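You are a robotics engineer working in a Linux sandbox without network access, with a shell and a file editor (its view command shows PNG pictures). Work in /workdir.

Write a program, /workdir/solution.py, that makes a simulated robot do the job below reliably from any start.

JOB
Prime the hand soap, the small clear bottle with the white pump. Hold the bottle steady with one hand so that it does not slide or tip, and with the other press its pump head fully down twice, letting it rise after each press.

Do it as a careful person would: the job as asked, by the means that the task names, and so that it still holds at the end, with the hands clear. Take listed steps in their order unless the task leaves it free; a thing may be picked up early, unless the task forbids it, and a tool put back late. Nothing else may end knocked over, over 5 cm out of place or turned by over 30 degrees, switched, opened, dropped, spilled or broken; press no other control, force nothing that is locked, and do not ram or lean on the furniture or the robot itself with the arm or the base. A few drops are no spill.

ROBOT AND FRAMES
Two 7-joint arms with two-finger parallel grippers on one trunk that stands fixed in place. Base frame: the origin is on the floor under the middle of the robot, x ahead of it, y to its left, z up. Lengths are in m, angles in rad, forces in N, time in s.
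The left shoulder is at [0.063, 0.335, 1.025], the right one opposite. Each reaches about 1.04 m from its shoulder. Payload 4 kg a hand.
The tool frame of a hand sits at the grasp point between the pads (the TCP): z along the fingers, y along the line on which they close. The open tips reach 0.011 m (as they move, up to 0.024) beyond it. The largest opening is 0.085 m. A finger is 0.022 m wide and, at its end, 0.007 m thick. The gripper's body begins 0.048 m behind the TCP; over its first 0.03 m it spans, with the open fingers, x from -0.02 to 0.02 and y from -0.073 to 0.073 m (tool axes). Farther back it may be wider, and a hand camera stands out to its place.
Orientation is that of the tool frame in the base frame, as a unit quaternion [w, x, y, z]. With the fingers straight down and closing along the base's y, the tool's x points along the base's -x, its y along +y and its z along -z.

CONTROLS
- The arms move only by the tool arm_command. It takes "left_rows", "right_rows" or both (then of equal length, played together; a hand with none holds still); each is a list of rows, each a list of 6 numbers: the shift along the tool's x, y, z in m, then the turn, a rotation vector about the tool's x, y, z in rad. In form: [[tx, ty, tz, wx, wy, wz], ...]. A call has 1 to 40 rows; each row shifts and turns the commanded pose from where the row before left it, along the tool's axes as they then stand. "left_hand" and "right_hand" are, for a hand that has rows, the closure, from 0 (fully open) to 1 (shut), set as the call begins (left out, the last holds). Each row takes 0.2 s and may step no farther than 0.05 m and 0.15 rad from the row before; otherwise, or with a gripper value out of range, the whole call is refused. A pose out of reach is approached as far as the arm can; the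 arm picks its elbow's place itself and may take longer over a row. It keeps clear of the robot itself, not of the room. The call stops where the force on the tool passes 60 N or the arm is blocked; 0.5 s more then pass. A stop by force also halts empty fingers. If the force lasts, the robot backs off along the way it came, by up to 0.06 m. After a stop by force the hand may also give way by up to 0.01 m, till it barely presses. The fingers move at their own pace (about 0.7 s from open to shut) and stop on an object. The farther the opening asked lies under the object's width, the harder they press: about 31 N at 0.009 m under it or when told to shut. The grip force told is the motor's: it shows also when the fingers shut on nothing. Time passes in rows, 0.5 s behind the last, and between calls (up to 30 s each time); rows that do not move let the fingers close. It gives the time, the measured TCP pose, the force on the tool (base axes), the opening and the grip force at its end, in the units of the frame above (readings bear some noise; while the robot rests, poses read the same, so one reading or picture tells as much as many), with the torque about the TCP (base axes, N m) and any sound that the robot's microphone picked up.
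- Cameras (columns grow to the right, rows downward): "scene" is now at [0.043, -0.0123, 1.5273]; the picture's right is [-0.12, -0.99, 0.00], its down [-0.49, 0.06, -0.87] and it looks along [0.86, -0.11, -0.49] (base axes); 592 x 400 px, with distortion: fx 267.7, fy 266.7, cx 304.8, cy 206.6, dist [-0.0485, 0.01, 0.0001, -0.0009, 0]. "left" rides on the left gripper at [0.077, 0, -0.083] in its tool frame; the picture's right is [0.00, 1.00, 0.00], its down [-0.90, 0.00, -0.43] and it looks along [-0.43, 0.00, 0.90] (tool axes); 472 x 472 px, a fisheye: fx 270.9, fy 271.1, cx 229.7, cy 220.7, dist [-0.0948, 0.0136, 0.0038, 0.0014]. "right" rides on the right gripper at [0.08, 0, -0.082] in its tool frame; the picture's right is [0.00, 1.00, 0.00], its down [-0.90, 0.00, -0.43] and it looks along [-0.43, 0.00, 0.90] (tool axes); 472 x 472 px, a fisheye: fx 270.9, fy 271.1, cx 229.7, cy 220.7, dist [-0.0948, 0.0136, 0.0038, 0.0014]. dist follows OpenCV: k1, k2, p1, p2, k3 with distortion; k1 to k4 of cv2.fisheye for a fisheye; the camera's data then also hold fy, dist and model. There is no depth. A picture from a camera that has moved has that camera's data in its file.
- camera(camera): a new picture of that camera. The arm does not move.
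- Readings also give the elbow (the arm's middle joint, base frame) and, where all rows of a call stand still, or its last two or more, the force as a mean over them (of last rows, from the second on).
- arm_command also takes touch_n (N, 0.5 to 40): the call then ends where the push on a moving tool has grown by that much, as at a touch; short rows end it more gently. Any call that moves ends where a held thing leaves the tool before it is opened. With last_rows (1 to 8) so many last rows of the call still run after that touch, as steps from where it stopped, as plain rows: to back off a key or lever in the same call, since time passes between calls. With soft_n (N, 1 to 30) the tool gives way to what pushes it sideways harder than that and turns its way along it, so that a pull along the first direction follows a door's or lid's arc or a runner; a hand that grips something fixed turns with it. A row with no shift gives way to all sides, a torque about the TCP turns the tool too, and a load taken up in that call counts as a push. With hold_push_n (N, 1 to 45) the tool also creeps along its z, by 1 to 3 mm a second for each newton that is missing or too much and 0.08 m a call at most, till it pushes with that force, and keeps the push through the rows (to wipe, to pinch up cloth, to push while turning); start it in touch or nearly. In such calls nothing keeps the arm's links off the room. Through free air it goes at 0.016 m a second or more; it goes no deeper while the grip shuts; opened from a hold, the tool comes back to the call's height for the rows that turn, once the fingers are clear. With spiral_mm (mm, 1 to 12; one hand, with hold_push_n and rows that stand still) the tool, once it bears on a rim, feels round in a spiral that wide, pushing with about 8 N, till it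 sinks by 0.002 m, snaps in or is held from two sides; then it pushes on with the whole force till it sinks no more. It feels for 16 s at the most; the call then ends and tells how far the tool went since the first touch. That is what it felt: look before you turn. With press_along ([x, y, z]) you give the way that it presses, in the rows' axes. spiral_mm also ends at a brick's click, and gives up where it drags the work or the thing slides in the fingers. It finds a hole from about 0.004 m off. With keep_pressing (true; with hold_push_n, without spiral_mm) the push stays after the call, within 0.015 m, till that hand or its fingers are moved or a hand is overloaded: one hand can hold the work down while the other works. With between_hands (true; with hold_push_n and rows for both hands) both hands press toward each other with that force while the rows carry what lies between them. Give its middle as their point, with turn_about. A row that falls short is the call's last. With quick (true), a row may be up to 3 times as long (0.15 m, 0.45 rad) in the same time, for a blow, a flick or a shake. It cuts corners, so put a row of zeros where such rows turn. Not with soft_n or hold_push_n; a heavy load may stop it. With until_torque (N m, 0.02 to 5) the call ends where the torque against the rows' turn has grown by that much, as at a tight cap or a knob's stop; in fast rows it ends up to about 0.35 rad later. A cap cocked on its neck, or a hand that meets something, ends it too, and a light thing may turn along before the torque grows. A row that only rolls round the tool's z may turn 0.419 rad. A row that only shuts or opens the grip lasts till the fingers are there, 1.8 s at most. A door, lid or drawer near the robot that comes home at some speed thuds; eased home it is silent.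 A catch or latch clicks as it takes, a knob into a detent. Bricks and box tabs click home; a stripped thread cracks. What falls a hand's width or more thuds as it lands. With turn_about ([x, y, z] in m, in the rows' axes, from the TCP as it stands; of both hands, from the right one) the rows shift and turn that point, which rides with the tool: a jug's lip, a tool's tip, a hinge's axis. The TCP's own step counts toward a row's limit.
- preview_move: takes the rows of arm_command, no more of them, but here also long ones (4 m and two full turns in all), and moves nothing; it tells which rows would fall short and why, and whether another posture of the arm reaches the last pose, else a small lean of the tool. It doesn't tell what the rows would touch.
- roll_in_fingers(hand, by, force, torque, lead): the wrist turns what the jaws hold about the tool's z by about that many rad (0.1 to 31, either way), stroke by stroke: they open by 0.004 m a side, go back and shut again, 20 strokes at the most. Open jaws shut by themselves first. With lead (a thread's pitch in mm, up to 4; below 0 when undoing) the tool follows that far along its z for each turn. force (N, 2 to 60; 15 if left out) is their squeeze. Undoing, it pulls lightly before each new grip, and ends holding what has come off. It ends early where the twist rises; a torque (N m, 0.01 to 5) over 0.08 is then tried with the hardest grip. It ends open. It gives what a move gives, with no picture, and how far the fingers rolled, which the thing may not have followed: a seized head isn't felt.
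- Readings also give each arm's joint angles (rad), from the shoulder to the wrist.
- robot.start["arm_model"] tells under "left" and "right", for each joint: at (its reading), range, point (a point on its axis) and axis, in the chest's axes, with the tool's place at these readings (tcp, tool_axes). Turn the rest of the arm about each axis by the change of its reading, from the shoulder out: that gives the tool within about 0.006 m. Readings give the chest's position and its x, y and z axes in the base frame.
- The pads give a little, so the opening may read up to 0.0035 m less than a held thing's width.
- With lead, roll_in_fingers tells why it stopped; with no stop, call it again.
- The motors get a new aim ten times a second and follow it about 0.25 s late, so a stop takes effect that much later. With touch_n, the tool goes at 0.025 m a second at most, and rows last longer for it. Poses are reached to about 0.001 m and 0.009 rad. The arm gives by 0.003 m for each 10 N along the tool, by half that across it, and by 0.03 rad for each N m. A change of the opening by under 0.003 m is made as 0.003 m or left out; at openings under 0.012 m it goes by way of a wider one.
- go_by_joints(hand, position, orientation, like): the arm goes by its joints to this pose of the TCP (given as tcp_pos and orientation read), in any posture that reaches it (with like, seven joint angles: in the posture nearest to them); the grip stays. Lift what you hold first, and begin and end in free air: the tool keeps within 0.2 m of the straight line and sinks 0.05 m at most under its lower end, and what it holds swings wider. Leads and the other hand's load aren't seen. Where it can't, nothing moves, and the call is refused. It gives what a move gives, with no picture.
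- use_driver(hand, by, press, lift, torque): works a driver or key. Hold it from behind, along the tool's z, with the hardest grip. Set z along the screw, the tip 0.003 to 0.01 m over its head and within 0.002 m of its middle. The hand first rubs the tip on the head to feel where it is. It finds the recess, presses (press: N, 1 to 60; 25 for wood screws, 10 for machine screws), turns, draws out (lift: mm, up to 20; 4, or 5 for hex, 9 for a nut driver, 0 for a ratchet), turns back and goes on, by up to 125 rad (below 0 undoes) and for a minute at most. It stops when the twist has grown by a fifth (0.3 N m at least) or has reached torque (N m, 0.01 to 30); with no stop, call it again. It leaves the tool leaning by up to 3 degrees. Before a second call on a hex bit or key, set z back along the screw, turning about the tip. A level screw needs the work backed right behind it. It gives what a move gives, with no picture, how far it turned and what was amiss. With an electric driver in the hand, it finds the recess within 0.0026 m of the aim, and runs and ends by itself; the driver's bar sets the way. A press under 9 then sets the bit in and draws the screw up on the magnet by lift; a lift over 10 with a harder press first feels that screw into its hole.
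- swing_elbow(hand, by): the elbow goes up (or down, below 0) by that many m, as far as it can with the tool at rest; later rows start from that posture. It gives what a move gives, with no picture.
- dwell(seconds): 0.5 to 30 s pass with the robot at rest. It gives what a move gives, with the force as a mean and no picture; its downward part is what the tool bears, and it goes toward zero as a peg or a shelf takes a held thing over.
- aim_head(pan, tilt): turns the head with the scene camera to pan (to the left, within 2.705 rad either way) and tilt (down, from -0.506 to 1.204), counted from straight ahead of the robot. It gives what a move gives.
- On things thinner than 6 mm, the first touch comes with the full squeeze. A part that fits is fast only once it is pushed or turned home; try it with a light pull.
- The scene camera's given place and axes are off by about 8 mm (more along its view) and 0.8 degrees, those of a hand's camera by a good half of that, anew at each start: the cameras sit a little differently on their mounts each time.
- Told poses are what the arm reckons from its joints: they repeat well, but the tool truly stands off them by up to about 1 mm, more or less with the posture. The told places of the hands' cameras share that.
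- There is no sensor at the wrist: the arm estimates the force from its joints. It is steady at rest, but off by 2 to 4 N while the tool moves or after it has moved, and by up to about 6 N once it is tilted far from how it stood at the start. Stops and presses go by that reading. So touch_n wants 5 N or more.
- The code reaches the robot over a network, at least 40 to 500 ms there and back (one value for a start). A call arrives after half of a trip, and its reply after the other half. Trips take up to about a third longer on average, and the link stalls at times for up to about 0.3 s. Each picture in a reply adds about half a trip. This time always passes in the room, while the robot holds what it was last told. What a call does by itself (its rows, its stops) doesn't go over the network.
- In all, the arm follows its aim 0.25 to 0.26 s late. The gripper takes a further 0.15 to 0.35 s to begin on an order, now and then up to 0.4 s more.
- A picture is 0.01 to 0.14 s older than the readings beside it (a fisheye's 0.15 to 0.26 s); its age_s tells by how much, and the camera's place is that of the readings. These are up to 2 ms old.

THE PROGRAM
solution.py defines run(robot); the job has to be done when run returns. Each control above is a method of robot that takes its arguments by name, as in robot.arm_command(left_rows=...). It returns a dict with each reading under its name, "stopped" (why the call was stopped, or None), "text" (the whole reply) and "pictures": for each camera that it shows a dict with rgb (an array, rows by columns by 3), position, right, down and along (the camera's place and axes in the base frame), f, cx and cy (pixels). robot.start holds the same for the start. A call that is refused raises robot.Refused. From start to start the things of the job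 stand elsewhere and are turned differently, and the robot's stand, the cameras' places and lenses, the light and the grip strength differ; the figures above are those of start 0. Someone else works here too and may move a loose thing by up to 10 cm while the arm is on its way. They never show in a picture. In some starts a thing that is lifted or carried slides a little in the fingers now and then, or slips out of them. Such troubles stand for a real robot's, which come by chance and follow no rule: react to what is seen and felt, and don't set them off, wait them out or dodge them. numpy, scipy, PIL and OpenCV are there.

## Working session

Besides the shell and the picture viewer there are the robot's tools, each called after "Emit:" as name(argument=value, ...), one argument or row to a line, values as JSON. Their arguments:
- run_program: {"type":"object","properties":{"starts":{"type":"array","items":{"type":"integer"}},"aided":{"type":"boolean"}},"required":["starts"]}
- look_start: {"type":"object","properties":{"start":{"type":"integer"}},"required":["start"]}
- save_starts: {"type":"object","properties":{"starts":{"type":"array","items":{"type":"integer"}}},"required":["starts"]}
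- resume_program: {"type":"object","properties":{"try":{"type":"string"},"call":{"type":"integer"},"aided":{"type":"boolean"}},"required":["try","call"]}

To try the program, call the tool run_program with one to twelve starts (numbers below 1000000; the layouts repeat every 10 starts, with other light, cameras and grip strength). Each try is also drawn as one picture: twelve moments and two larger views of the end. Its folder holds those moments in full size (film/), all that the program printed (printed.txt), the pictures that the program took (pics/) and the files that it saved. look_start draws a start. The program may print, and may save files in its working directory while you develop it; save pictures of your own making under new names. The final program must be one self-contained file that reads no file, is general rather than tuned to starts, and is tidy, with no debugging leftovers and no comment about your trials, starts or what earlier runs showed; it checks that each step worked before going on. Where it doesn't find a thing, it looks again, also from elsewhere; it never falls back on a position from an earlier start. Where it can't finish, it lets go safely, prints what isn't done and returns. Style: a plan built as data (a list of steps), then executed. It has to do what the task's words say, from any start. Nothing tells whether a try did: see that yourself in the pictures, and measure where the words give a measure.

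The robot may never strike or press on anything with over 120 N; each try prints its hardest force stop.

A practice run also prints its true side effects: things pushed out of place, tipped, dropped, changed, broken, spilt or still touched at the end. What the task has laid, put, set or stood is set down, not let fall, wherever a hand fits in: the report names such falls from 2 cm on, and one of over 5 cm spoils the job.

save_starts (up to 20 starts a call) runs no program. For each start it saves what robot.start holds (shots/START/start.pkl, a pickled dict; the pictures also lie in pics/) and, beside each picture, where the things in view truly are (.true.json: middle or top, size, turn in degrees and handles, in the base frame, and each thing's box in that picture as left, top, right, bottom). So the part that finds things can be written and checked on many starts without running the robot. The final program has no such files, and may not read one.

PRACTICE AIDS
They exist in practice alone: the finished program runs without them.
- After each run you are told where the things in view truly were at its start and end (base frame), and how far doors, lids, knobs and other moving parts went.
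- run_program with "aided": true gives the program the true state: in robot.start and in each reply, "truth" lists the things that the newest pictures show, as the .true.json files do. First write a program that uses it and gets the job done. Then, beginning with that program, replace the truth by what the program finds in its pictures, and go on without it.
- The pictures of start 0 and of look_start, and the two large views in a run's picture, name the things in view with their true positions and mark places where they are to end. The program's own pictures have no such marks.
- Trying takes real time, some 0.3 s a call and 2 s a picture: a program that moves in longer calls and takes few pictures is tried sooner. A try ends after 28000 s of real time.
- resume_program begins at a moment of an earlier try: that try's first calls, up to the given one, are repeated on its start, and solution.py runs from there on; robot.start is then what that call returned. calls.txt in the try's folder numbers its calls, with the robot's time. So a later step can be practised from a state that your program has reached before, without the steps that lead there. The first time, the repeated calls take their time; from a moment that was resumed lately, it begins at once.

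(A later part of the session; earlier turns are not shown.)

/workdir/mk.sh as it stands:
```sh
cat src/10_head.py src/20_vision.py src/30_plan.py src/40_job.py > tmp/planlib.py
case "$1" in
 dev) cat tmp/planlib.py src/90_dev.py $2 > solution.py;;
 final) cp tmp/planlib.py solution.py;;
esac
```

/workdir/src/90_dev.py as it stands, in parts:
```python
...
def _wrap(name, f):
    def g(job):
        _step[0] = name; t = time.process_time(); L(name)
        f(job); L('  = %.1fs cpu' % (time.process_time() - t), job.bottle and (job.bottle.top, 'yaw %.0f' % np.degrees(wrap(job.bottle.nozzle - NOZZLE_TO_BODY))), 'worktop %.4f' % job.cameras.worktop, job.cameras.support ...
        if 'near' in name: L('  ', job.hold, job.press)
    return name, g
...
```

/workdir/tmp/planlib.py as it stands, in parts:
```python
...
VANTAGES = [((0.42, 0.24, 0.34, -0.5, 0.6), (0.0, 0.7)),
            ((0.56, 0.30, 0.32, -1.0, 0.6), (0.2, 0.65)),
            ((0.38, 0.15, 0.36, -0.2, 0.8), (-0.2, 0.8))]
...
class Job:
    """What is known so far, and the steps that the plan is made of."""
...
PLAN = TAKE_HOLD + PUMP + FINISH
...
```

Emit:
run_program(
  starts=[40,41,42,43,44,45,46,47,48,49],
)

```text
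start 40: the program ran to its end; ended at 200 s after 121 calls; force stops 0; side effects: none; picture: runs/007_start40/film.png
truly, at the start (base frame, m): hand soap bottle middle [0.693, -0.042, 0.99], turned 170.0 degrees; hand soap pump middle [0.697, -0.047, 1.087], slid to -0.0 (shut 0.0, open 0.01)
truly, at the end (base frame, m): hand soap bottle middle [0.763, 0.01, 0.99], turned -168.0 degrees; hand soap pump middle [0.769, 0.007, 1.087], slid to -0.0 (shut 0.0, open 0.01); dish brush middle [0.71, 0.195, 0.93], turned -82.0 degrees; fork middle [0.775, 0.195, 0.921], turned -87.0 degrees; tumbler middle [0.85, 0.265, 0.956], turned -90.0 degrees; sponge middle [0.98, 0.25, 0.926]; sterilising fluid cap middle [1.09, 0.065, 1.093], turned -2.0 degrees; flip top middle [1.096, 0.015, 1.095], turned to -0.0 degrees (shut 0.0, open 150.0); spray bottle trigger middle [1.095, 0.356, 1.135], turned to -0.0 degrees (shut 0.0, open 20.0); dinner plate middle [0.815, 0.47, 0.922], turned -90.0 degrees; sterilising fluid bottle middle [1.09, 0.065, 0.997], turned -2.0 degrees
truly, parts that move: hand soap pump slides from 0 (shut) to 10 (open) mm: -0 at the start, -0 to 10.5 on the way, -0 at the end; cutlery drawer slides from 0 (shut) to 420 (open) mm: 0 at the start, 0 to 0 on the way, 0 at the end; flip top turns from 0 (shut) to 150 (open) degrees: -0 at the start, -0 to -0 on the way, -0 at the end; spray bottle trigger turns from 0 (shut) to 20 (open) degrees: -0 at the start, -0 to -0 on the way, -0 at the end
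FIXTURE shifted 0.07 0.05 20
Could not fixture look: the bottle is not where it was.
The pump was pressed fully down twice, and the bottle stands free.

start 41: the program ran to its end; ended at 176 s after 117 calls; force stops 0; side effects: none; picture: runs/007_start41/film.png
truly, at the start (base frame, m): hand soap bottle middle [0.538, 0.096, 0.99], turned -130.0 degrees; hand soap pump middle [0.544, 0.097, 1.087], slid to -0.0 (shut 0.0, open 0.01)
truly, at the end (base frame, m): hand soap bottle middle [0.5, 0.176, 0.99], turned -131.0 degrees; hand soap pump middle [0.506, 0.177, 1.087], slid to -0.0 (shut 0.0, open 0.01); dish brush middle [0.66, 0.195, 0.93], turned -82.0 degrees; fork middle [0.725, 0.195, 0.921], turned -87.0 degrees
truly, parts that move: hand soap pump slides from 0 (shut) to 10 (open) mm: -0 at the start, -0 to 10.5 on the way, -0 at the end; cutlery drawer slides from 0 (shut) to 420 (open) mm: 0 at the start, 0 to 0 on the way, 0 at the end
FIXTURE shifted -0.04 0.08 0
Could not fixture look: the bottle is not where it was.
The pump was pressed fully down twice, and the bottle stands free.

start 42: the program ran to its end; ended at 210 s after 118 calls; force stops 0; side effects: none; picture: runs/007_start42/film.png
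truly, at the start (base frame, m): hand soap bottle middle [0.651, -0.039, 0.99], turned 29.0 degrees; hand soap pump middle [0.645, -0.038, 1.087], slid to -0.0 (shut 0.0, open 0.01)
truly, at the end (base frame, m): hand soap bottle middle [0.651, 0.051, 0.99], turned 9.0 degrees; hand soap pump middle [0.645, 0.054, 1.087], slid to -0.0 (shut 0.0, open 0.01); dish brush middle [0.71, 0.195, 0.93], turned -82.0 degrees; fork middle [0.775, 0.195, 0.921], turned -87.0 degrees; tumbler middle [0.85, 0.265, 0.956], turned -90.0 degrees; cutlery drawer middle [0.639, 0.281, 0.774], slid to 0.0 (shut 0.0, open 0.42)
truly, parts that move: hand soap pump slides from 0 (shut) to 10 (open) mm: -0 at the start, -0 to 10.5 on the way, -0 at the end; cutlery drawer slides from 0 (shut) to 420 (open) mm: 0 at the start, 0 to 0 on the way, 0 at the end
FIXTURE shifted 0 0.09 -20
Could not fixture look: the bottle is not where it was.
The pump was pressed fully down twice, and the bottle stands free.

start 43: the program ran to its end; ended at 197 s after 120 calls; force stops 0; side effects: none; picture: runs/007_start43/film.png
truly, at the start (base frame, m): hand soap bottle middle [0.601, 0.062, 0.99], turned 155.0 degrees; hand soap pump middle [0.604, 0.056, 1.087], slid to -0.0 (shut 0.0, open 0.01)
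truly, at the end (base frame, m): hand soap bottle middle [0.617, 0.063, 0.99], turned 155.0 degrees; hand soap pump middle [0.62, 0.057, 1.087], slid to -0.0 (shut 0.0, open 0.01); dish brush middle [0.71, 0.195, 0.93], turned -82.0 degrees; fork middle [0.775, 0.195, 0.921], turned -87.0 degrees; tumbler middle [0.85, 0.265, 0.956], turned -90.0 degrees
truly, parts that move: hand soap pump slides from 0 (shut) to 10 (open) mm: -0 at the start, -0 to 10.5 on the way, -0 at the end; cutlery drawer slides from 0 (shut) to 420 (open) mm: 0 at the start, 0 to 0 on the way, 0 at the end
FIXTURE shifted 0.015 0 0
Could not fixture look: the bottle is not where it was.
The pump was pressed fully down twice, and the bottle stands free.

start 44: the program ran to its end; ended at 199 s after 121 calls; force stops 0; side effects: none; picture: runs/007_start44/film.png
truly, at the start (base frame, m): hand soap bottle middle [0.85, 0.051, 0.99], turned 15.0 degrees; hand soap pump middle [0.844, 0.053, 1.087], slid to -0.0 (shut 0.0, open 0.01)
truly, at the end (base frame, m): hand soap bottle middle [0.932, 0.049, 0.99], turned 14.0 degrees; hand soap pump middle [0.926, 0.051, 1.087], slid to -0.0 (shut 0.0, open 0.01); dish brush middle [0.76, 0.245, 0.93], turned -82.0 degrees; fork middle [0.825, 0.245, 0.921], turned -87.0 degrees; tumbler middle [0.9, 0.315, 0.956], turned -90.0 degrees; flip top middle [1.146, 0.065, 1.095], turned to -0.0 degrees (shut 0.0, open 150.0); sterilising fluid cap middle [1.14, 0.115, 1.093], turned -2.0 degrees; sponge middle [1.03, 0.3, 0.926]; spray bottle trigger middle [1.145, 0.406, 1.135], turned to -0.0 degrees (shut 0.0, open 20.0); washing-up liquid bottle middle [1.146, 0.065, 1.001], turned -18.0 degrees; sterilising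 fluid bottle middle [1.14, 0.115, 0.997], turned -2.0 degrees; dinner plate middle [0.865, 0.52, 0.922], turned -90.0 degrees; spray bottle middle [1.15, 0.37, 1.045], turned -82.0 degrees; grey plastic tub middle [1.14, 0.062, 0.941], turned -92.0 degrees
truly, parts that move: hand soap pump slides from 0 (shut) to 10 (open) mm: -0 at the start, -0 to 10.5 on the way, -0 at the end; flip top turns from 0 (shut) to 150 (open) degrees: -0 at the start, -0 to -0 on the way, -0 at the end; spray bottle trigger turns from 0 (shut) to 20 (open) degrees: -0 at the start, -0 to -0 on the way, -0 at the end; cutlery drawer slides from 0 (shut) to 420 (open) mm: 0 at the start, 0 to 0 on the way, 0 at the end; big bowl plug knob slides from 0 (shut) to 7 (open) mm: 0 at the start, 0 to 0 on the way, 0 at the end
FIXTURE shifted 0.08 0 0
Could not fixture look: the bottle is not where it was.
The pump was pressed fully down twice, and the bottle stands free.

start 45: the program ran to its end; ended at 200 s after 119 calls; force stops 0; side effects: none; picture: runs/007_start45/film.png
truly, at the start (base frame, m): hand soap bottle middle [0.634, -0.033, 0.99], turned -138.0 degrees; hand soap pump middle [0.64, -0.033, 1.087], slid to -0.0 (shut 0.0, open 0.01)
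truly, at the end (base frame, m): hand soap bottle middle [0.641, -0.039, 0.99], turned -138.0 degrees; hand soap pump middle [0.647, -0.039, 1.087], slid to -0.0 (shut 0.0, open 0.01); dish brush middle [0.71, 0.195, 0.93], turned -82.0 degrees; fork middle [0.775, 0.195, 0.921], turned -87.0 degrees; tumbler middle [0.85, 0.265, 0.956], turned -90.0 degrees
truly, parts that move: hand soap pump slides from 0 (shut) to 10 (open) mm: -0 at the start, -0 to 10.5 on the way, -0 at the end; cutlery drawer slides from 0 (shut) to 420 (open) mm: 0 at the start, 0 to 0 on the way, 0 at the end
FIXTURE shifted 0.006 -0.006 0
Could not fixture look: the bottle is not where it was.
The pump was pressed fully down twice, and the bottle stands free.

start 46: the program ran to its end; ended at 214 s after 121 calls; force stops 0; side effects: none; picture: runs/007_start46/film.png
truly, at the start (base frame, m): hand soap bottle middle [0.874, -0.104, 0.99], turned 74.0 degrees; hand soap pump middle [0.869, -0.108, 1.087], slid to -0.0 (shut 0.0, open 0.01)
truly, at the end (base frame, m): hand soap bottle middle [0.834, -0.014, 0.99], turned 64.0 degrees; hand soap pump middle [0.829, -0.017, 1.087], slid to -0.0 (shut 0.0, open 0.01); dish brush middle [0.71, 0.145, 0.93], turned -82.0 degrees; fork middle [0.775, 0.145, 0.921], turned -87.0 degrees; tumbler middle [0.85, 0.215, 0.956], turned -90.0 degrees; flip top middle [1.096, -0.035, 1.095], turned to -0.0 degrees (shut 0.0, open 150.0); sterilising fluid cap middle [1.089, 0.015, 1.093], turned -2.0 degrees; washing-up liquid bottle middle [1.096, -0.035, 1.001], turned -18.0 degrees; sterilising fluid bottle middle [1.089, 0.015, 0.997], turned -2.0 degrees; sponge middle [0.98, 0.2, 0.926]; grey plastic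 tub middle [1.089, -0.038, 0.941], turned -92.0 degrees; spray bottle trigger middle [1.095, 0.306, 1.135], turned to -0.0 degrees (shut 0.0, open 20.0)
truly, parts that move: hand soap pump slides from 0 (shut) to 10 (open) mm: -0 at the start, -0 to 10.5 on the way, -0 at the end; flip top turns from 0 (shut) to 150 (open) degrees: -0 at the start, -0 to -0 on the way, -0 at the end; swivel spout turns from -62 (shut) to 0 (open) degrees: -61.5 at the start, -61.5 to -61.5 on the way, -61.5 at the end; hot tap lever turns from 0 (shut) to 85 (open) degrees: 0 at the start, 0 to 0 on the way, 0 at the end; cutlery drawer slides from 0 (shut) to 420 (open) mm: 0 at the start, 0 to 0 on the way, 0 at the end; spray bottle trigger turns from 0 (shut) to 20 (open) degrees: -0 at the start, -0 to -0 on the way, -0 at the end; big bowl plug knob slides from 0 (shut) to 7 (open) mm: 0 at the start, 0 to 0 on the way, 0 at the end
FIXTURE shifted -0.04 0.09 -10
Could not fixture look: the bottle is not where it was.
The pump was pressed fully down twice, and the bottle stands free.

start 47: the program ran to its end; ended at 181 s after 119 calls; force stops 0; side effects: hand soap was pushed out of place; picture: runs/007_start47/film.png
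truly, at the start (base frame, m): hand soap bottle middle [0.604, 0.091, 0.99], turned 72.0 degrees; hand soap pump middle [0.599, 0.087, 1.087], slid to -0.0 (shut 0.0, open 0.01)
truly, at the end (base frame, m): hand soap bottle middle [0.516, 0.091, 0.99], turned 41.0 degrees; hand soap pump middle [0.51, 0.091, 1.087], slid to -0.0 (shut 0.0, open 0.01); dish brush middle [0.71, 0.195, 0.93], turned -82.0 degrees; fork middle [0.775, 0.195, 0.921], turned -87.0 degrees
truly, parts that move: hand soap pump slides from 0 (shut) to 10 (open) mm: -0 at the start, -0 to 10.5 on the way, -0 at the end; cutlery drawer slides from 0 (shut) to 420 (open) mm: 0 at the start, 0 to 0 on the way, 0 at the end
FIXTURE shifted -0.09 0 -30
Could not fixture look: the bottle is not where it was.
The pump was pressed fully down twice, and the bottle stands free.

start 48: the program ran to its end; ended at 186 s after 119 calls; force stops 0; side effects: none; picture: runs/007_start48/film.png
truly, at the start (base frame, m): hand soap bottle middle [0.691, -0.045, 0.99], turned 105.0 degrees; hand soap pump middle [0.689, -0.051, 1.087], slid to -0.0 (shut 0.0, open 0.01)
truly, at the end (base frame, m): hand soap bottle middle [0.781, -0.046, 0.99], turned 124.0 degrees; hand soap pump middle [0.781, -0.052, 1.087], slid to -0.0 (shut 0.0, open 0.01); dish brush middle [0.71, 0.145, 0.93], turned -82.0 degrees; fork middle [0.775, 0.145, 0.921], turned -87.0 degrees; tumbler middle [0.85, 0.215, 0.956], turned -90.0 degrees; sterilising fluid cap middle [1.089, 0.015, 1.093], turned -2.0 degrees; flip top middle [1.096, -0.035, 1.095], turned to -0.0 degrees (shut 0.0, open 150.0); sponge middle [0.98, 0.2, 0.926]; sterilising fluid bottle middle [1.089, 0.015, 0.997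], turned -2.0 degrees; washing-up liquid bottle middle [1.096, -0.035, 1.001], turned -18.0 degrees
truly, parts that move: hand soap pump slides from 0 (shut) to 10 (open) mm: -0 at the start, -0 to 10.5 on the way, -0 at the end; cutlery drawer slides from 0 (shut) to 420 (open) mm: 0 at the start, 0 to 0 on the way, 0 at the end; flip top turns from 0 (shut) to 150 (open) degrees: -0 at the start, -0 to -0 on the way, -0 at the end
FIXTURE shifted 0.09 0 20
Could not fixture look: the bottle is not where it was.
The pump was pressed fully down twice, and the bottle stands free.

start 49: the program ran to its end; ended at 219 s after 119 calls; force stops 0; side effects: none; picture: runs/007_start49/film.png
truly, at the start (base frame, m): hand soap bottle middle [0.622, 0.087, 0.99], turned 100.0 degrees; hand soap pump middle [0.619, 0.081, 1.087], slid to -0.0 (shut 0.0, open 0.01)
truly, at the end (base frame, m): hand soap bottle middle [0.623, 0.047, 0.99], turned 101.0 degrees; hand soap pump middle [0.62, 0.042, 1.087], slid to -0.0 (shut 0.0, open 0.01); dish brush middle [0.71, 0.195, 0.93], turned -82.0 degrees; fork middle [0.775, 0.195, 0.921], turned -87.0 degrees; tumbler middle [0.85, 0.265, 0.956], turned -90.0 degrees
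truly, parts that move: hand soap pump slides from 0 (shut) to 10 (open) mm: -0 at the start, -0 to 10.5 on the way, -0 at the end; cutlery drawer slides from 0 (shut) to 420 (open) mm: 0 at the start, 0 to 0 on the way, 0 at the end
FIXTURE shifted 0 -0.04 0
Could not fixture look: the bottle is not where it was.
The pump was pressed fully down twice, and the bottle stands free.
```

```bash
cd /workdir; python summ.py 007 | grep -v 'check that' | cut -c1-230; cat > src/92_collar.py <<'EOF'

# ---- dev: force the collar grip, and use the later vantages
_pairings = pairings
def pairings(*a): return [p for p in _pairings(*a) if not p[1].on_body]
_find = Job.find
def _find_all(job):
    keep = list(VANTAGES)
    for v in (keep[1], keep[2]):
        VANTAGES[:] = [v]
        try: _find(job)
        except GiveUp: print('DEV vantage failed', v)
    VANTAGES[:] = keep
    if not job.bottle: _find(job)
PLAN[0] = _wrap('find (dev)', _find_all)
EOF
sh mk.sh dev src/92_collar.py
```

```text
== runs/007_start40 refused 0 stops [] short 0
   find the bot (690 -41 1098 172.4°|.46 .68 .7) / Hold('left', True, 3.14, 0.12, 0.11) Press('right', (1.11), 0.9, 0.11)) /
   measure the  (693 -42 1093 171.2°|.64 .66)
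   lower the ho (693 -42 1092 171.5°|.61 .65) (693 -42 1092 171.6°|.51 .65) (693 -42 1091 171.9°|.38 .64) / (688 -40 1091 -175.0°|.02 .12) L0.11
   find the bot (760 10 1097 -167.0°|.51 .67 .66) / Hold('right', True, 3.14, 0.2, 0.11) Press('left', (-1.33), 0.45, 0.15)) /
   measure the  (762 10 1094 -169.0°|.66 .5)
   lower the ho (762 10 1095 -168.7°|.65 .5) (762 10 1095 -168.4°|.58 .49) (762 10 1094 -169.9°|.33 .5) / (762 10 1094 -169.8°|.38 .5) (762 9 1094 -169.4°|.47 .48)
   grip the bot w0.0456 30.7N (762 10 1094 -169.8°|.45 .5) /
   press the pu 23.4:-2.5 8.3:4.6 5.6:7.2 3.4:12.0 3.2:16.5 L0.31 / L0.99 / 23.0:-2.7 8.4:5.4 5.8:7.6 3.4:10.7 3.2:15.0 L0.31 / L0.99 /
== runs/007_start41 refused 0 stops [] short 0
   find the bot (541 96 1092 -130.1°|.6 .68 .66) / Hold('right', True, 3.14, 0.2, 0.05) Press('left', (-0.91), 0.9, 0.11)) /
   measure the  (540 96 1093 -129.1°|.65 .59)
   lower the ho (540 96 1094 -128.6°|.66 .59) (540 96 1094 -127.9°|.66 .6) (540 95 1093 -128.0°|.41 .6) / (558 74 1113 -161.9°|.13 .12) L0.11
   find the bot (501 176 1092 -130.5°|.63 .69 .68) / Hold('right', True, 3.14, 0.2, 0.05) Press('left', (-0.79), 0.9, 0.11)) /
   measure the  (501 176 1094 -129.7°|.66 .61)
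   lower the ho (501 176 1093 -129.6°|.68 .61) (501 176 1093 -130.1°|.54 .61) (501 176 1093 -129.1°|.46 .61) / (500 176 1093 -130.3°|.39 .62) (501 176 1093 -130.1°|.49 .62)
   grip the bot w0.0456 34.3N (502 175 1093 -130.2°|.48 .61) /
   press the pu 27.2:1.1 11.3:10.9 9.3:16.5 9.2:24.5 L0.24 / L0.99 / 27.3:2.0 11.0:12.3 9.0:17.8 8.9:24.0 L0.21 / L0.99 /
== runs/007_start42 refused 0 stops [] short 0
   find the bot (649 -38 1092 29.5°|.5 .62 .69) / Hold('right', True, 0.0, 0.2, 0.05) Press('left', (-1.01), 0.9, 0.11)) /
   measure the  (649 -39 1094 29.0°|.64 .53)
   lower the ho (649 -39 1094 28.9°|.64 .53) (650 -40 1093 28.7°|.62 .52) (650 -40 1093 28.4°|.59 .53) / (657 -38 1095 30.6°|.06 .13) L0.40
   find the bot (649 52 1091 8.5°|.59 .63 .69) / Hold('right', True, 0.0, 0.2, 0.11) Press('left', (-1.35), 0.9, 0.11)) /
   measure the  (649 51 1094 9.4°|.62 .6)
   lower the ho (649 51 1094 9.7°|.61 .6) (649 51 1093 9.7°|.64 .6) (649 50 1093 9.5°|.5 .6) / (649 50 1092 9.7°|.5 .6) (649 50 1093 9.5°|.43 .61)
   grip the bot w0.0456 33.0N (649 51 1093 9.8°|.43 .61) /
   press the pu 27.8:0.0 12.2:9.4 9.5:11.2 8.8:15.5 8.7:20.7 L0.30 / L1.00 / 27.4:0.1 11.9:9.7 9.1:12.1 8.7:18.0 L0.30 / L1.00 /
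== runs/007_start43 refused 0 stops [] short 0
   find the bot (599 62 1096 156.1°|.61 .58 .68) / Hold('left', True, 3.14, 0.33, 0.05) Press('right', (1.53), 0.65, 0.13)) /
   measure the  (601 62 1094 155.2°|.65 .54)
   lower the ho (601 63 1094 156.1°|.66 .54) (601 63 1093 156.3°|.64 .54) (601 63 1092 156.8°|.58 .54) / (616 64 1092 137.8°|.5 .45) L0.18
   find the bot (615 63 1096 156.3°|.6 .59 .68) / Hold('left', True, 3.14, 0.2, 0.05) Press('right', (1.29), 0.9, 0.11)) /
   measure the  (616 63 1094 155.9°|.65 .58)
   lower the ho (616 63 1093 156.4°|.65 .57) (616 63 1093 156.7°|.62 .57) (616 63 1092 156.9°|.49 .57) / (616 63 1092 157.5°|.44 .57) (616 63 1092 157.2°|.36 .57)
   grip the bot w0.0456 21.7N (617 64 1092 157.4°|.36 .57) /
   press the pu 27.8:-0.5 12.2:7.6 9.4:9.9 7.8:13.0 7.7:18.5 L0.23 / L0.99 / 27.7:0.8 12.1:8.7 8.9:10.9 8.0:15.5 7.8:20.4 L0.22 / L0.99 /
== runs/007_start44 refused 0 stops [] short 0
   find the bot (850 50 1092 14.5°|.52 .65 .55) / Hold('right', True, 0.0, 0.12, 0.11) Press('left', (-1.02), 0.25, 0.17)) /
   measure the  (850 49 1094 14.2°|.66 .36)
   lower the ho (850 49 1094 14.7°|.62 .37) (850 49 1094 14.0°|.55 .36) (850 49 1093 15.2°|.26 .37) L1.00 / (853 33 1072 6.4°|.13 .16) L0.25
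   find the bot (928 49 1092 14.1°|.51 .41 .5) / Hold('right', True, 0.0, 0.12, 0.11) Press('left', (-0.99), 0.25, 0.22)) /
   measure the  (931 48 1094 13.7°|.63 .44)
   lower the ho (930 49 1094 13.6°|.55 .44) (931 48 1094 12.8°|.4 .43) (929 51 1095 16.2°|.16 .43) / (930 50 1094 15.0°|.19 .43) (930 48 1093 13.0°|.27 .42)
   grip the bot w0.0456 41.8N (931 46 1094 11.7°|.25 .42) /
   press the pu 17.3:-0.6 4.3:7.6 1.7:9.2 99.9:11.3 99.0:14.6 98.8:18.3 L0.09 / L0.97 / 17.7:0.6 4.0:6.7 2.0:7.7 99.7:10.8 99.2:13.2 99.0:17.4 L0.11 / L0.98 /
== runs/007_start45 refused 0 stops [] short 0
   find the bot (634 -33 1095 -136.5°|.43 .63 .69) / Hold('right', True, 3.14, 0.2, 0.08) Press('left', (-1.02), 0.9, 0.11)) /
   measure the  (634 -33 1095 -136.1°|.61 .5)
   lower the ho (634 -33 1096 -135.3°|.59 .49) (634 -34 1095 -134.1°|.59 .48) (634 -34 1095 -134.5°|.41 .48) / (641 -40 1095 -134.5°|.47 .42) L0.25
   find the bot (641 -38 1095 -137.2°|.44 .64 .69) / Hold('right', True, 3.14, 0.2, 0.08) Press('left', (-1.02), 0.9, 0.11)) /
   measure the  (641 -39 1095 -136.0°|.61 .48)
   lower the ho (641 -39 1095 -134.9°|.6 .47) (641 -39 1095 -135.2°|.6 .47) (641 -40 1095 -134.4°|.41 .47) / (641 -39 1094 -135.5°|.35 .48) (641 -40 1095 -135.3°|.35 .49)
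   grip the bot w0.0455 20.7N (641 -40 1095 -135.0°|.37 .47) /
   press the pu 29.0:0.7 13.2:7.9 10.6:9.9 7.7:12.3 7.6:17.6 L0.08 / L0.99 / 28.6:0.6 12.6:8.2 10.0:10.8 8.0:14.2 7.9:19.6 L0.08 / L0.99 /
== runs/007_start46 refused 0 stops [] short 0
   find the bot (874 -104 1094 74.8°|.36 .5 .5) / Hold('right', True, -0.08, 0.12, 0.11) Press('left', (-0.49), 0.45, 0.15)) /
   measure the  (874 -105 1094 73.5°|.62 .39)
   lower the ho (875 -105 1094 73.5°|.6 .4) (874 -105 1094 73.4°|.56 .42) (873 -105 1094 74.6°|.15 .46) / (870 -111 1101 97.6°|.18 .05) L0.18
   find the bot (834 -15 1093 64.8°|.41 .63 .47) / Hold('right', True, 0.0, 0.2, 0.11) Press('left', (-0.65), 0.65, 0.13)) /
   measure the  (834 -15 1094 63.5°|.62 .55)
   lower the ho (834 -15 1094 64.0°|.58 .55) (834 -15 1094 62.3°|.55 .58) (833 -16 1093 63.1°|.2 .59) / (834 -16 1094 62.5°|.29 .58) (834 -16 1094 61.2°|.32 .58)
   grip the bot w0.0455 18.2N (835 -16 1094 60.2°|.31 .57) /
   press the pu 25.6:-0.5 11.1:6.8 8.9:9.3 6.5:11.4 4.9:13.7 4.8:16.9 L0.25 / L1.00 / 25.0:-0.3 10.9:7.5 8.6:9.6 6.4:11.8 5.3:14.7 5.1:17.7 L0.25 / L1.00 /
== runs/007_start47 refused 0 stops [] short 0
   find the bot (605 90 1094 72.9°|.62 .68 .65) / Hold('right', True, 0.0, 0.2, 0.11) Press('left', (-0.64), 0.9, 0.11)) /
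   measure the  (605 90 1093 71.6°|.62 .61)
   lower the ho (605 90 1093 72.1°|.61 .61) (605 90 1092 70.9°|.56 .62) (605 90 1093 71.6°|.46 .63) / (606 88 1106 61.5°|.17 .15) L0.11
   find the bot (517 90 1094 42.0°|.61 .69 .66) / Hold('right', True, 0.0, 0.2, 0.05) Press('left', (-0.93), 0.9, 0.11)) /
   measure the  (518 90 1093 41.3°|.65 .58)
   lower the ho (518 90 1093 41.4°|.65 .59) (518 90 1093 41.1°|.66 .59) (518 90 1092 41.2°|.45 .6) / (517 90 1093 40.7°|.4 .62) (517 90 1093 40.9°|.4 .62)
   grip the bot w0.0455 28.8N (517 89 1093 40.4°|.39 .62) /
   press the pu 26.8:0.0 11.1:11.0 9.7:15.9 9.6:21.8 L0.14 / L0.98 / 26.2:-0.5 10.9:9.6 9.7:15.1 9.6:22.2 L0.15 / L0.98 /
== runs/007_start48 refused 0 stops [] short 0
   find the bot (690 -46 1096 105.8°|.48 .62 .67) / Hold('left', True, 3.14, 0.2, 0.11) Press('right', (0.65), 0.9, 0.11)) /
   measure the  (691 -45 1094 105.3°|.54 .62)
   lower the ho (691 -46 1094 105.4°|.51 .62) (691 -45 1094 105.7°|.5 .61) (691 -45 1094 105.1°|.44 .61) / (693 -43 1098 103.0°|.08 .14) L0.08
   find the bot (781 -46 1096 127.6°|.51 .65 .64) / Hold('left', True, 3.14, 0.2, 0.11) Press('right', (0.83), 0.65, 0.13)) /
   measure the  (781 -45 1095 125.9°|.5 .61)
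   lower the ho (781 -45 1094 125.9°|.42 .6) (781 -45 1095 126.6°|.46 .61) (781 -45 1094 127.2°|.34 .6) / (781 -45 1094 127.8°|.3 .6) (781 -45 1094 128.2°|.24 .6)
   grip the bot w0.0456 21.0N (780 -46 1096 125.1°|.15 .65) /
   press the pu 25.4:-0.2 11.5:8.2 8.9:10.9 7.5:13.1 7.3:17.4 L0.09 / L1.00 / 24.7:-0.3 11.5:7.3 9.0:9.6 7.2:12.7 7.1:17.3 L0.07 / L1.00 /
== runs/007_start49 refused 0 stops [] short 0
   find the bot (621 87 1096 99.4°|.62 .65 .61) / Hold('left', True, 3.14, 0.2, 0.11) Press('right', (0.87), 0.9, 0.11)) /
   measure the  (622 87 1094 100.8°|.55 .63)
   lower the ho (622 87 1094 100.9°|.52 .62) (622 87 1093 101.3°|.45 .6) (622 87 1092 101.3°|.39 .6) / (623 47 1092 101.8°|.38 .62) L-0.04
   find the bot (622 47 1096 101.2°|.55 .65 .62) / Hold('left', True, 3.14, 0.2, 0.11) Press('right', (0.82), 0.9, 0.11)) /
   measure the  (623 47 1094 101.0°|.52 .61)
   lower the ho (623 47 1094 100.7°|.48 .61) (623 47 1093 101.2°|.46 .6) (623 48 1092 101.7°|.38 .59) / (623 47 1092 101.8°|.32 .56) (623 48 1092 101.9°|.17 .57)
   grip the bot w0.0456 24.7N (624 48 1093 102.7°|.16 .59) /
   press the pu 27.0:-1.8 13.0:8.3 9.6:10.1 9.0:14.7 8.9:19.9 L0.10 / L0.97 / 27.2:-1.0 12.5:8.2 9.7:11.1 9.0:14.5 8.8:18.6 L0.11 / L0.98 /
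```

Emit:
run_program(
  starts=[50,51,52,53,54,55,56,57,58,59],
)

```text
start 50: the program ran to its end; ended at 131 s after 79 calls; force stops 0; side effects: none; picture: runs/008_start50/film.png
truly, at the start (base frame, m): hand soap bottle middle [0.693, -0.042, 0.99], turned 170.0 degrees; hand soap pump middle [0.697, -0.047, 1.087], slid to -0.0 (shut 0.0, open 0.01)
truly, at the end (base frame, m): hand soap bottle middle [0.692, -0.043, 0.99], turned 170.0 degrees; hand soap pump middle [0.696, -0.047, 1.087], slid to -0.0 (shut 0.0, open 0.01); dish brush middle [0.71, 0.195, 0.93], turned -82.0 degrees; fork middle [0.775, 0.195, 0.921], turned -87.0 degrees; tumbler middle [0.85, 0.265, 0.956], turned -90.0 degrees; sterilising fluid cap middle [1.09, 0.065, 1.093], turned -2.0 degrees; flip top middle [1.096, 0.015, 1.095], turned to -0.0 degrees (shut 0.0, open 150.0); sponge middle [0.98, 0.25, 0.926]
truly, parts that move: hand soap pump slides from 0 (shut) to 10 (open) mm: -0 at the start, -0 to 10.5 on the way, -0 at the end; flip top turns from 0 (shut) to 150 (open) degrees: -0 at the start, -0 to -0 on the way, -0 at the end; cutlery drawer slides from 0 (shut) to 420 (open) mm: 0 at the start, 0 to 0 on the way, 0 at the end
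The pump was pressed fully down twice, and the bottle stands free.

start 51: the program ran to its end; ended at 124 s after 77 calls; force stops 0; side effects: none; picture: runs/008_start51/film.png
truly, at the start (base frame, m): hand soap bottle middle [0.538, 0.096, 0.99], turned -130.0 degrees; hand soap pump middle [0.544, 0.097, 1.087], slid to -0.0 (shut 0.0, open 0.01)
truly, at the end (base frame, m): hand soap bottle middle [0.538, 0.096, 0.99], turned -130.0 degrees; hand soap pump middle [0.544, 0.098, 1.087], slid to -0.0 (shut 0.0, open 0.01); dish brush middle [0.66, 0.195, 0.93], turned -82.0 degrees; fork middle [0.725, 0.195, 0.921], turned -87.0 degrees
truly, parts that move: hand soap pump slides from 0 (shut) to 10 (open) mm: -0 at the start, -0 to 10.5 on the way, -0 at the end; cutlery drawer slides from 0 (shut) to 420 (open) mm: 0 at the start, 0 to 0 on the way, 0 at the end; swivel spout turns from -62 (shut) to 0 (open) degrees: -61.5 at the start, -61.5 to -61.5 on the way, -61.5 at the end
The pump was pressed fully down twice, and the bottle stands free.

start 52: the program ran to its end; ended at 127 s after 79 calls; force stops 0; side effects: none; picture: runs/008_start52/film.png
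truly, at the start (base frame, m): hand soap bottle middle [0.651, -0.039, 0.99], turned 29.0 degrees; hand soap pump middle [0.645, -0.038, 1.087], slid to -0.0 (shut 0.0, open 0.01)
truly, at the end (base frame, m): hand soap bottle middle [0.651, -0.039, 0.99], turned 29.0 degrees; hand soap pump middle [0.645, -0.038, 1.087], slid to -0.0 (shut 0.0, open 0.01); dish brush middle [0.71, 0.195, 0.93], turned -82.0 degrees; fork middle [0.775, 0.195, 0.921], turned -87.0 degrees; tumbler middle [0.85, 0.265, 0.956], turned -90.0 degrees
truly, parts that move: hand soap pump slides from 0 (shut) to 10 (open) mm: -0 at the start, -0 to 10.5 on the way, -0 at the end; cutlery drawer slides from 0 (shut) to 420 (open) mm: 0 at the start, 0 to 0 on the way, 0 at the end; flip top turns from 0 (shut) to 150 (open) degrees: -0 at the start, -0 to -0 on the way, -0 at the end
The pump was pressed fully down twice, and the bottle stands free.

start 53: the program ran to its end; ended at 133 s after 79 calls; force stops 0; side effects: none; picture: runs/008_start53/film.png
truly, at the start (base frame, m): hand soap bottle middle [0.601, 0.062, 0.99], turned 155.0 degrees; hand soap pump middle [0.604, 0.057, 1.087], slid to -0.0 (shut 0.0, open 0.01)
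truly, at the end (base frame, m): hand soap bottle middle [0.602, 0.062, 0.99], turned 155.0 degrees; hand soap pump middle [0.605, 0.057, 1.087], slid to -0.0 (shut 0.0, open 0.01); dish brush middle [0.71, 0.195, 0.93], turned -82.0 degrees; fork middle [0.775, 0.195, 0.921], turned -87.0 degrees
truly, parts that move: hand soap pump slides from 0 (shut) to 10 (open) mm: -0 at the start, -0 to 10.5 on the way, -0 at the end; cutlery drawer slides from 0 (shut) to 420 (open) mm: 0 at the start, 0 to 0 on the way, 0 at the end
The pump was pressed fully down twice, and the bottle stands free.

start 54: the program ran to its end; ended at 125 s after 81 calls; force stops 0; side effects: none; picture: runs/008_start54/film.png
truly, at the start (base frame, m): hand soap bottle middle [0.85, 0.051, 0.99], turned 15.0 degrees; hand soap pump middle [0.844, 0.053, 1.087], slid to -0.0 (shut 0.0, open 0.01)
truly, at the end (base frame, m): hand soap bottle middle [0.847, 0.053, 0.99], turned 16.0 degrees; hand soap pump middle [0.842, 0.055, 1.087], slid to -0.0 (shut 0.0, open 0.01); dish brush middle [0.76, 0.245, 0.93], turned -82.0 degrees; fork middle [0.825, 0.245, 0.921], turned -87.0 degrees; tumbler middle [0.9, 0.315, 0.956], turned -90.0 degrees; flip top middle [1.146, 0.065, 1.095], turned to -0.0 degrees (shut 0.0, open 150.0); sterilising fluid cap middle [1.14, 0.115, 1.093], turned -2.0 degrees; washing-up liquid bottle middle [1.146, 0.065, 1.001], turned -18.0 degrees; sterilising fluid bottle middle [1.14, 0.115, 0.997], turned -2.0 degrees; sponge middle [1.03, 0.3, 0.926]
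truly, parts that move: hand soap pump slides from 0 (shut) to 10 (open) mm: -0 at the start, -0 to 10.5 on the way, -0 at the end; flip top turns from 0 (shut) to 150 (open) degrees: -0 at the start, -0 to -0 on the way, -0 at the end; cutlery drawer slides from 0 (shut) to 420 (open) mm: 0 at the start, 0 to 0 on the way, 0 at the end
The pump was pressed fully down twice, and the bottle stands free.

start 55: the program ran to its end; ended at 128 s after 78 calls; force stops 0; side effects: none; picture: runs/008_start55/film.png
truly, at the start (base frame, m): hand soap bottle middle [0.634, -0.033, 0.99], turned -138.0 degrees; hand soap pump middle [0.64, -0.033, 1.087], slid to -0.0 (shut 0.0, open 0.01)
truly, at the end (base frame, m): hand soap bottle middle [0.635, -0.033, 0.99], turned -136.0 degrees; hand soap pump middle [0.641, -0.033, 1.087], slid to -0.0 (shut 0.0, open 0.01); dish brush middle [0.71, 0.195, 0.93], turned -82.0 degrees; fork middle [0.775, 0.195, 0.921], turned -87.0 degrees; tumbler middle [0.85, 0.265, 0.956], turned -90.0 degrees
truly, parts that move: hand soap pump slides from 0 (shut) to 10 (open) mm: -0 at the start, -0 to 10.5 on the way, -0 at the end; cutlery drawer slides from 0 (shut) to 420 (open) mm: 0 at the start, 0 to 0 on the way, 0 at the end
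The pump was pressed fully down twice, and the bottle stands free.

start 56: the program ran to its end; ended at 142 s after 81 calls; force stops 0; side effects: none; picture: runs/008_start56/film.png
truly, at the start (base frame, m): hand soap bottle middle [0.874, -0.104, 0.99], turned 74.0 degrees; hand soap pump middle [0.869, -0.108, 1.087], slid to -0.0 (shut 0.0, open 0.01)
truly, at the end (base frame, m): hand soap bottle middle [0.874, -0.104, 0.99], turned 75.0 degrees; hand soap pump middle [0.869, -0.108, 1.087], slid to -0.0 (shut 0.0, open 0.01); sterilising fluid cap middle [1.089, 0.015, 1.093], turned -2.0 degrees; flip top middle [1.096, -0.035, 1.095], turned to -0.0 degrees (shut 0.0, open 150.0); dish brush middle [0.71, 0.145, 0.93], turned -82.0 degrees; fork middle [0.775, 0.145, 0.921], turned -87.0 degrees; tumbler middle [0.85, 0.215, 0.956], turned -90.0 degrees; washing-up liquid bottle middle [1.096, -0.035, 1.001], turned -18.0 degrees; sterilising fluid bottle middle [1.089, 0.015, 0.997], turned -2.0 degrees; grey plastic tub middle [1.089, -0.038, 0.941], turned -92.0 degrees; sponge middle [0.98, 0.2, 0.926]; spray bottle trigger middle [1.095, 0.306, 1.135], turned to -0.0 degrees (shut 0.0, open 20.0)
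truly, parts that move: hand soap pump slides from 0 (shut) to 10 (open) mm: -0 at the start, -0 to 10.5 on the way, -0 at the end; flip top turns from 0 (shut) to 150 (open) degrees: -0 at the start, -0 to -0 on the way, -0 at the end; spray bottle trigger turns from 0 (shut) to 20 (open) degrees: -0 at the start, -0 to -0 on the way, -0 at the end; cutlery drawer slides from 0 (shut) to 420 (open) mm: 0 at the start, 0 to 0 on the way, 0 at the end; big bowl plug knob slides from 0 (shut) to 7 (open) mm: 0 at the start, 0 to 0 on the way, 0 at the end
The pump was pressed fully down twice, and the bottle stands free.

start 57: the program ran to its end; ended at 154 s after 78 calls; force stops 0; side effects: none; picture: runs/008_start57/film.png
truly, at the start (base frame, m): hand soap bottle middle [0.604, 0.091, 0.99], turned 72.0 degrees; hand soap pump middle [0.599, 0.087, 1.087], slid to -0.0 (shut 0.0, open 0.01)
truly, at the end (base frame, m): hand soap bottle middle [0.604, 0.091, 0.99], turned 72.0 degrees; hand soap pump middle [0.599, 0.088, 1.087], slid to -0.0 (shut 0.0, open 0.01); dish brush middle [0.71, 0.195, 0.93], turned -82.0 degrees; fork middle [0.775, 0.195, 0.921], turned -87.0 degrees
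truly, parts that move: hand soap pump slides from 0 (shut) to 10 (open) mm: -0 at the start, -0 to 10.5 on the way, -0 at the end; cutlery drawer slides from 0 (shut) to 420 (open) mm: 0 at the start, 0 to 0 on the way, 0 at the end
The pump was pressed fully down twice, and the bottle stands free.

start 58: the program ran to its end; ended at 130 s after 79 calls; force stops 0; side effects: none; picture: runs/008_start58/film.png
truly, at the start (base frame, m): hand soap bottle middle [0.691, -0.045, 0.99], turned 105.0 degrees; hand soap pump middle [0.689, -0.051, 1.087], slid to -0.0 (shut 0.0, open 0.01)
truly, at the end (base frame, m): hand soap bottle middle [0.691, -0.045, 0.99], turned 105.0 degrees; hand soap pump middle [0.688, -0.051, 1.087], slid to -0.0 (shut 0.0, open 0.01); dish brush middle [0.71, 0.145, 0.93], turned -82.0 degrees; fork middle [0.775, 0.145, 0.921], turned -87.0 degrees; tumbler middle [0.85, 0.215, 0.956], turned -90.0 degrees; sterilising fluid cap middle [1.089, 0.015, 1.093], turned -2.0 degrees; sponge middle [0.98, 0.2, 0.926]; flip top middle [1.096, -0.035, 1.095], turned to -0.0 degrees (shut 0.0, open 150.0)
truly, parts that move: hand soap pump slides from 0 (shut) to 10 (open) mm: -0 at the start, -0 to 10.5 on the way, -0 at the end; flip top turns from 0 (shut) to 150 (open) degrees: -0 at the start, -0 to -0 on the way, -0 at the end; cutlery drawer slides from 0 (shut) to 420 (open) mm: 0 at the start, 0 to 0 on the way, 0 at the end
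The pump was pressed fully down twice, and the bottle stands free.

start 59: the program ran to its end; ended at 123 s after 79 calls; force stops 0; side effects: none; picture: runs/008_start59/film.png
truly, at the start (base frame, m): hand soap bottle middle [0.622, 0.087, 0.99], turned 100.0 degrees; hand soap pump middle [0.619, 0.082, 1.087], slid to -0.0 (shut 0.0, open 0.01)
truly, at the end (base frame, m): hand soap bottle middle [0.622, 0.087, 0.99], turned 100.0 degrees; hand soap pump middle [0.619, 0.081, 1.087], slid to -0.0 (shut 0.0, open 0.01); dish brush middle [0.71, 0.195, 0.93], turned -82.0 degrees; fork middle [0.775, 0.195, 0.921], turned -87.0 degrees
truly, parts that move: hand soap pump slides from 0 (shut) to 10 (open) mm: -0 at the start, -0 to 10.5 on the way, -0 at the end; cutlery drawer slides from 0 (shut) to 420 (open) mm: 0 at the start, 0 to 0 on the way, 0 at the end
The pump was pressed fully down twice, and the bottle stands free.
```

```bash
cd /workdir; python summ.py 008 | grep -E '==|find|grip|press the' | cut -c1-220
```

```text
== runs/008_start50 refused 0 stops [] short 0
   find (dev) (692 -42 1094 171.3°|.52 .63 .67) (692 -42 1092 172.2°|.43 .68 .69) / Hold('left', False, (-1.43), 0.1, 0.09) Press('right', (0.43), 0.9, 0.11)) /
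   grip the bot w0.0352 42.6N (690 -43 1094 170.4°|.49 .57) /
   press the pu 28.5:2.0 13.4:9.6 10.8:12.6 8.6:14.7 8.5:19.0 L-0.13 / L0.98 / 27.6:-0.2 13.2:11.4 10.4:12.0 8.6:14.1 8.4:18.7 L-0.15 / L0.99 /
== runs/008_start51 refused 0 stops [] short 0
   find (dev) (539 97 1092 -131.3°|.59 .61 .63) (540 96 1091 -130.8°|.63 .62 .65) / Hold('right', False, (1.18), 0.1, 0.09) Press('left', (-0.45), 0.9, 0.11)) /
   grip the bot w0.0336 31.0N (541 95 1093 -129.5°|.54 .54) /
   press the pu 27.3:0.2 11.8:9.3 9.2:11.9 9.1:17.7 L0.14 / L1.00 / 26.7:-1.6 11.5:8.7 9.1:13.4 9.0:18.2 L0.13 / L0.99 /
== runs/008_start52 refused 0 stops [] short 0
   find (dev) (652 -38 1094 28.5°|.57 .64 .68) (652 -38 1094 27.7°|.51 .66 .67) / Hold('left', False, (-1.46), 0.1, 0.09) Press('right', (0.46), 0.9, 0.11)) /
   grip the bot w0.0344 38.4N (651 -39 1093 30.6°|.48 .53) /
   press the pu 27.2:-2.6 13.1:6.8 10.1:9.0 9.1:14.6 9.0:19.6 L-0.10 / L0.97 / 27.0:0.8 12.7:6.4 10.1:9.7 9.1:15.4 9.0:20.0 L-0.09 / L0.98 /
== runs/008_start53 refused 0 stops [] short 0
   find (dev) (601 62 1094 154.8°|.52 .59 .68) (601 61 1093 155.3°|.64 .62 .69) / Hold('right', False, (1.53), 0.1, 0.09) Press('left', (-0.46), 0.9, 0.11)) /
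   grip the bot w0.0345 37.2N (602 61 1096 154.0°|.6 .54) /
   press the pu 30.2:-2.8 13.8:5.5 10.8:8.8 8.5:13.2 8.4:17.4 L0.01 / L0.99 / 29.3:-2.0 13.3:7.1 10.3:9.4 8.5:12.4 8.4:17.8 L0.01 / L0.99 /
== runs/008_start54 refused 0 stops [] short 0
   find (dev) (850 52 1092 15.2°|.48 .61 .56) (852 52 1089 12.4°|.6 .66 .56) / Hold('right', False, (0.90), 0.1, 0.09) Press('left', (-0.56), 0.65, 0.13)) /
   grip the bot w0.0337 16.7N (852 50 1093 8.2°|.63 .54) /
   press the pu 24.2:-0.1 10.1:7.9 8.0:9.9 5.6:11.5 4.6:13.5 4.4:16.7 L-0.02 / L1.00 / 23.9:-1.1 10.1:7.9 7.9:9.5 5.5:11.7 4.7:14.2 4.5:18.7 L-0.01 / L0.99 /
== runs/008_start55 refused 0 stops [] short 0
   find (dev) (635 -34 1092 -137.9°|.55 .65 .68) (634 -34 1092 -138.6°|.47 .7 .68) / Hold('left', False, (-1.47), 0.1, 0.09) Press('right', (0.48), 0.9, 0.11)) /
   grip the bot w0.0335 20.4N (633 -34 1093 -137.9°|.5 .56) /
   press the pu 26.5:-1.2 12.1:8.1 9.4:10.5 8.4:13.6 8.2:18.8 L-0.16 / L0.98 / 25.7:-1.2 11.9:8.8 9.0:11.6 8.5:15.6 L-0.15 / L0.97 /
== runs/008_start56 refused 0 stops [] short 0
   find (dev) (871 -104 1096 77.6°|.47 .54 .53) (869 -104 1097 73.7°|.39 .55 .52) / Hold('left', False, (-0.94), 0.1, 0.09) Press('right', (0.50), 0.65, 0.13)) /
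   grip the bot w0.0336 28.6N (870 -106 1096 74.6°|.48 .6) /
   press the pu 27.0:0.0 13.3:4.4 10.4:6.1 8.2:8.6 6.9:11.7 6.7:15.9 L-0.10 / L0.99 / 27.0:-2.0 13.1:4.6 10.3:8.1 8.1:10.0 7.0:13.1 6.8:16.4 L-0.11 / L0.99 /
== runs/008_start57 refused 0 stops [] short 0
   find (dev) (606 91 1092 72.8°|.58 .67 .65) (607 91 1089 72.2°|.59 .66 .65) / Hold('right', False, (1.56), 0.1, 0.09) Press('left', (-0.42), 0.9, 0.11)) /
   grip the bot w0.0337 35.5N (607 90 1094 69.8°|.65 .51) /
   press the pu 27.3:4.4 12.7:12.3 9.4:15.4 8.8:20.6 8.7:27.7 L-0.13 / L0.99 / 27.1:4.0 12.3:13.3 9.0:16.2 8.6:20.6 L-0.16 / L0.99 /
== runs/008_start58 refused 0 stops [] short 0
   find (dev) (690 -44 1093 107.9°|.56 .62 .65) (692 -45 1089 106.3°|.47 .62 .64) / Hold('left', False, (-1.44), 0.1, 0.09) Press('right', (0.43), 0.9, 0.11)) /
   grip the bot w0.0331 37.2N (689 -45 1092 107.1°|.55 .51) /
   press the pu 26.7:-0.5 12.3:8.0 9.7:10.9 7.9:13.8 7.8:18.0 L-0.19 / L0.99 / 26.6:-0.9 12.0:7.7 9.2:10.2 7.9:13.0 7.7:17.9 L-0.19 / L0.99 /
== runs/008_start59 refused 0 stops [] short 0
   find (dev) (620 88 1094 101.2°|.63 .61 .64) (618 87 1098 101.3°|.63 .62 .65) / Hold('right', False, (1.54), 0.1, 0.09) Press('left', (-0.41), 0.9, 0.11)) /
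   grip the bot w0.0335 20.9N (621 87 1095 99.8°|.61 .55) /
   press the pu 30.5:-0.9 14.3:9.1 11.3:13.8 9.7:16.7 9.6:22.3 L0.06 / L0.98 / 29.7:2.4 13.9:10.1 11.5:12.6 9.6:15.7 9.5:21.5 L0.06 / L0.98 /
```

```bash
cd /workdir; python - <<'EOF'
import pickle,cv2,numpy as np
rows=[]
for d in ('006_start34','006_start36','007_start44','008_start54'):
    sh=pickle.load(open(f'runs/{d}/shots.pkl','rb'))
    ims=[p['rgb'][30:330,80:380,::-1] for t,c,p,_ in sh if t.startswith(('bring the finger','press the','let it'))]
    rows.append(np.hstack(ims[:5]))
cv2.imwrite('tmp/a.png',np.vstack(rows))
EOF
```

```text
(no output)
```

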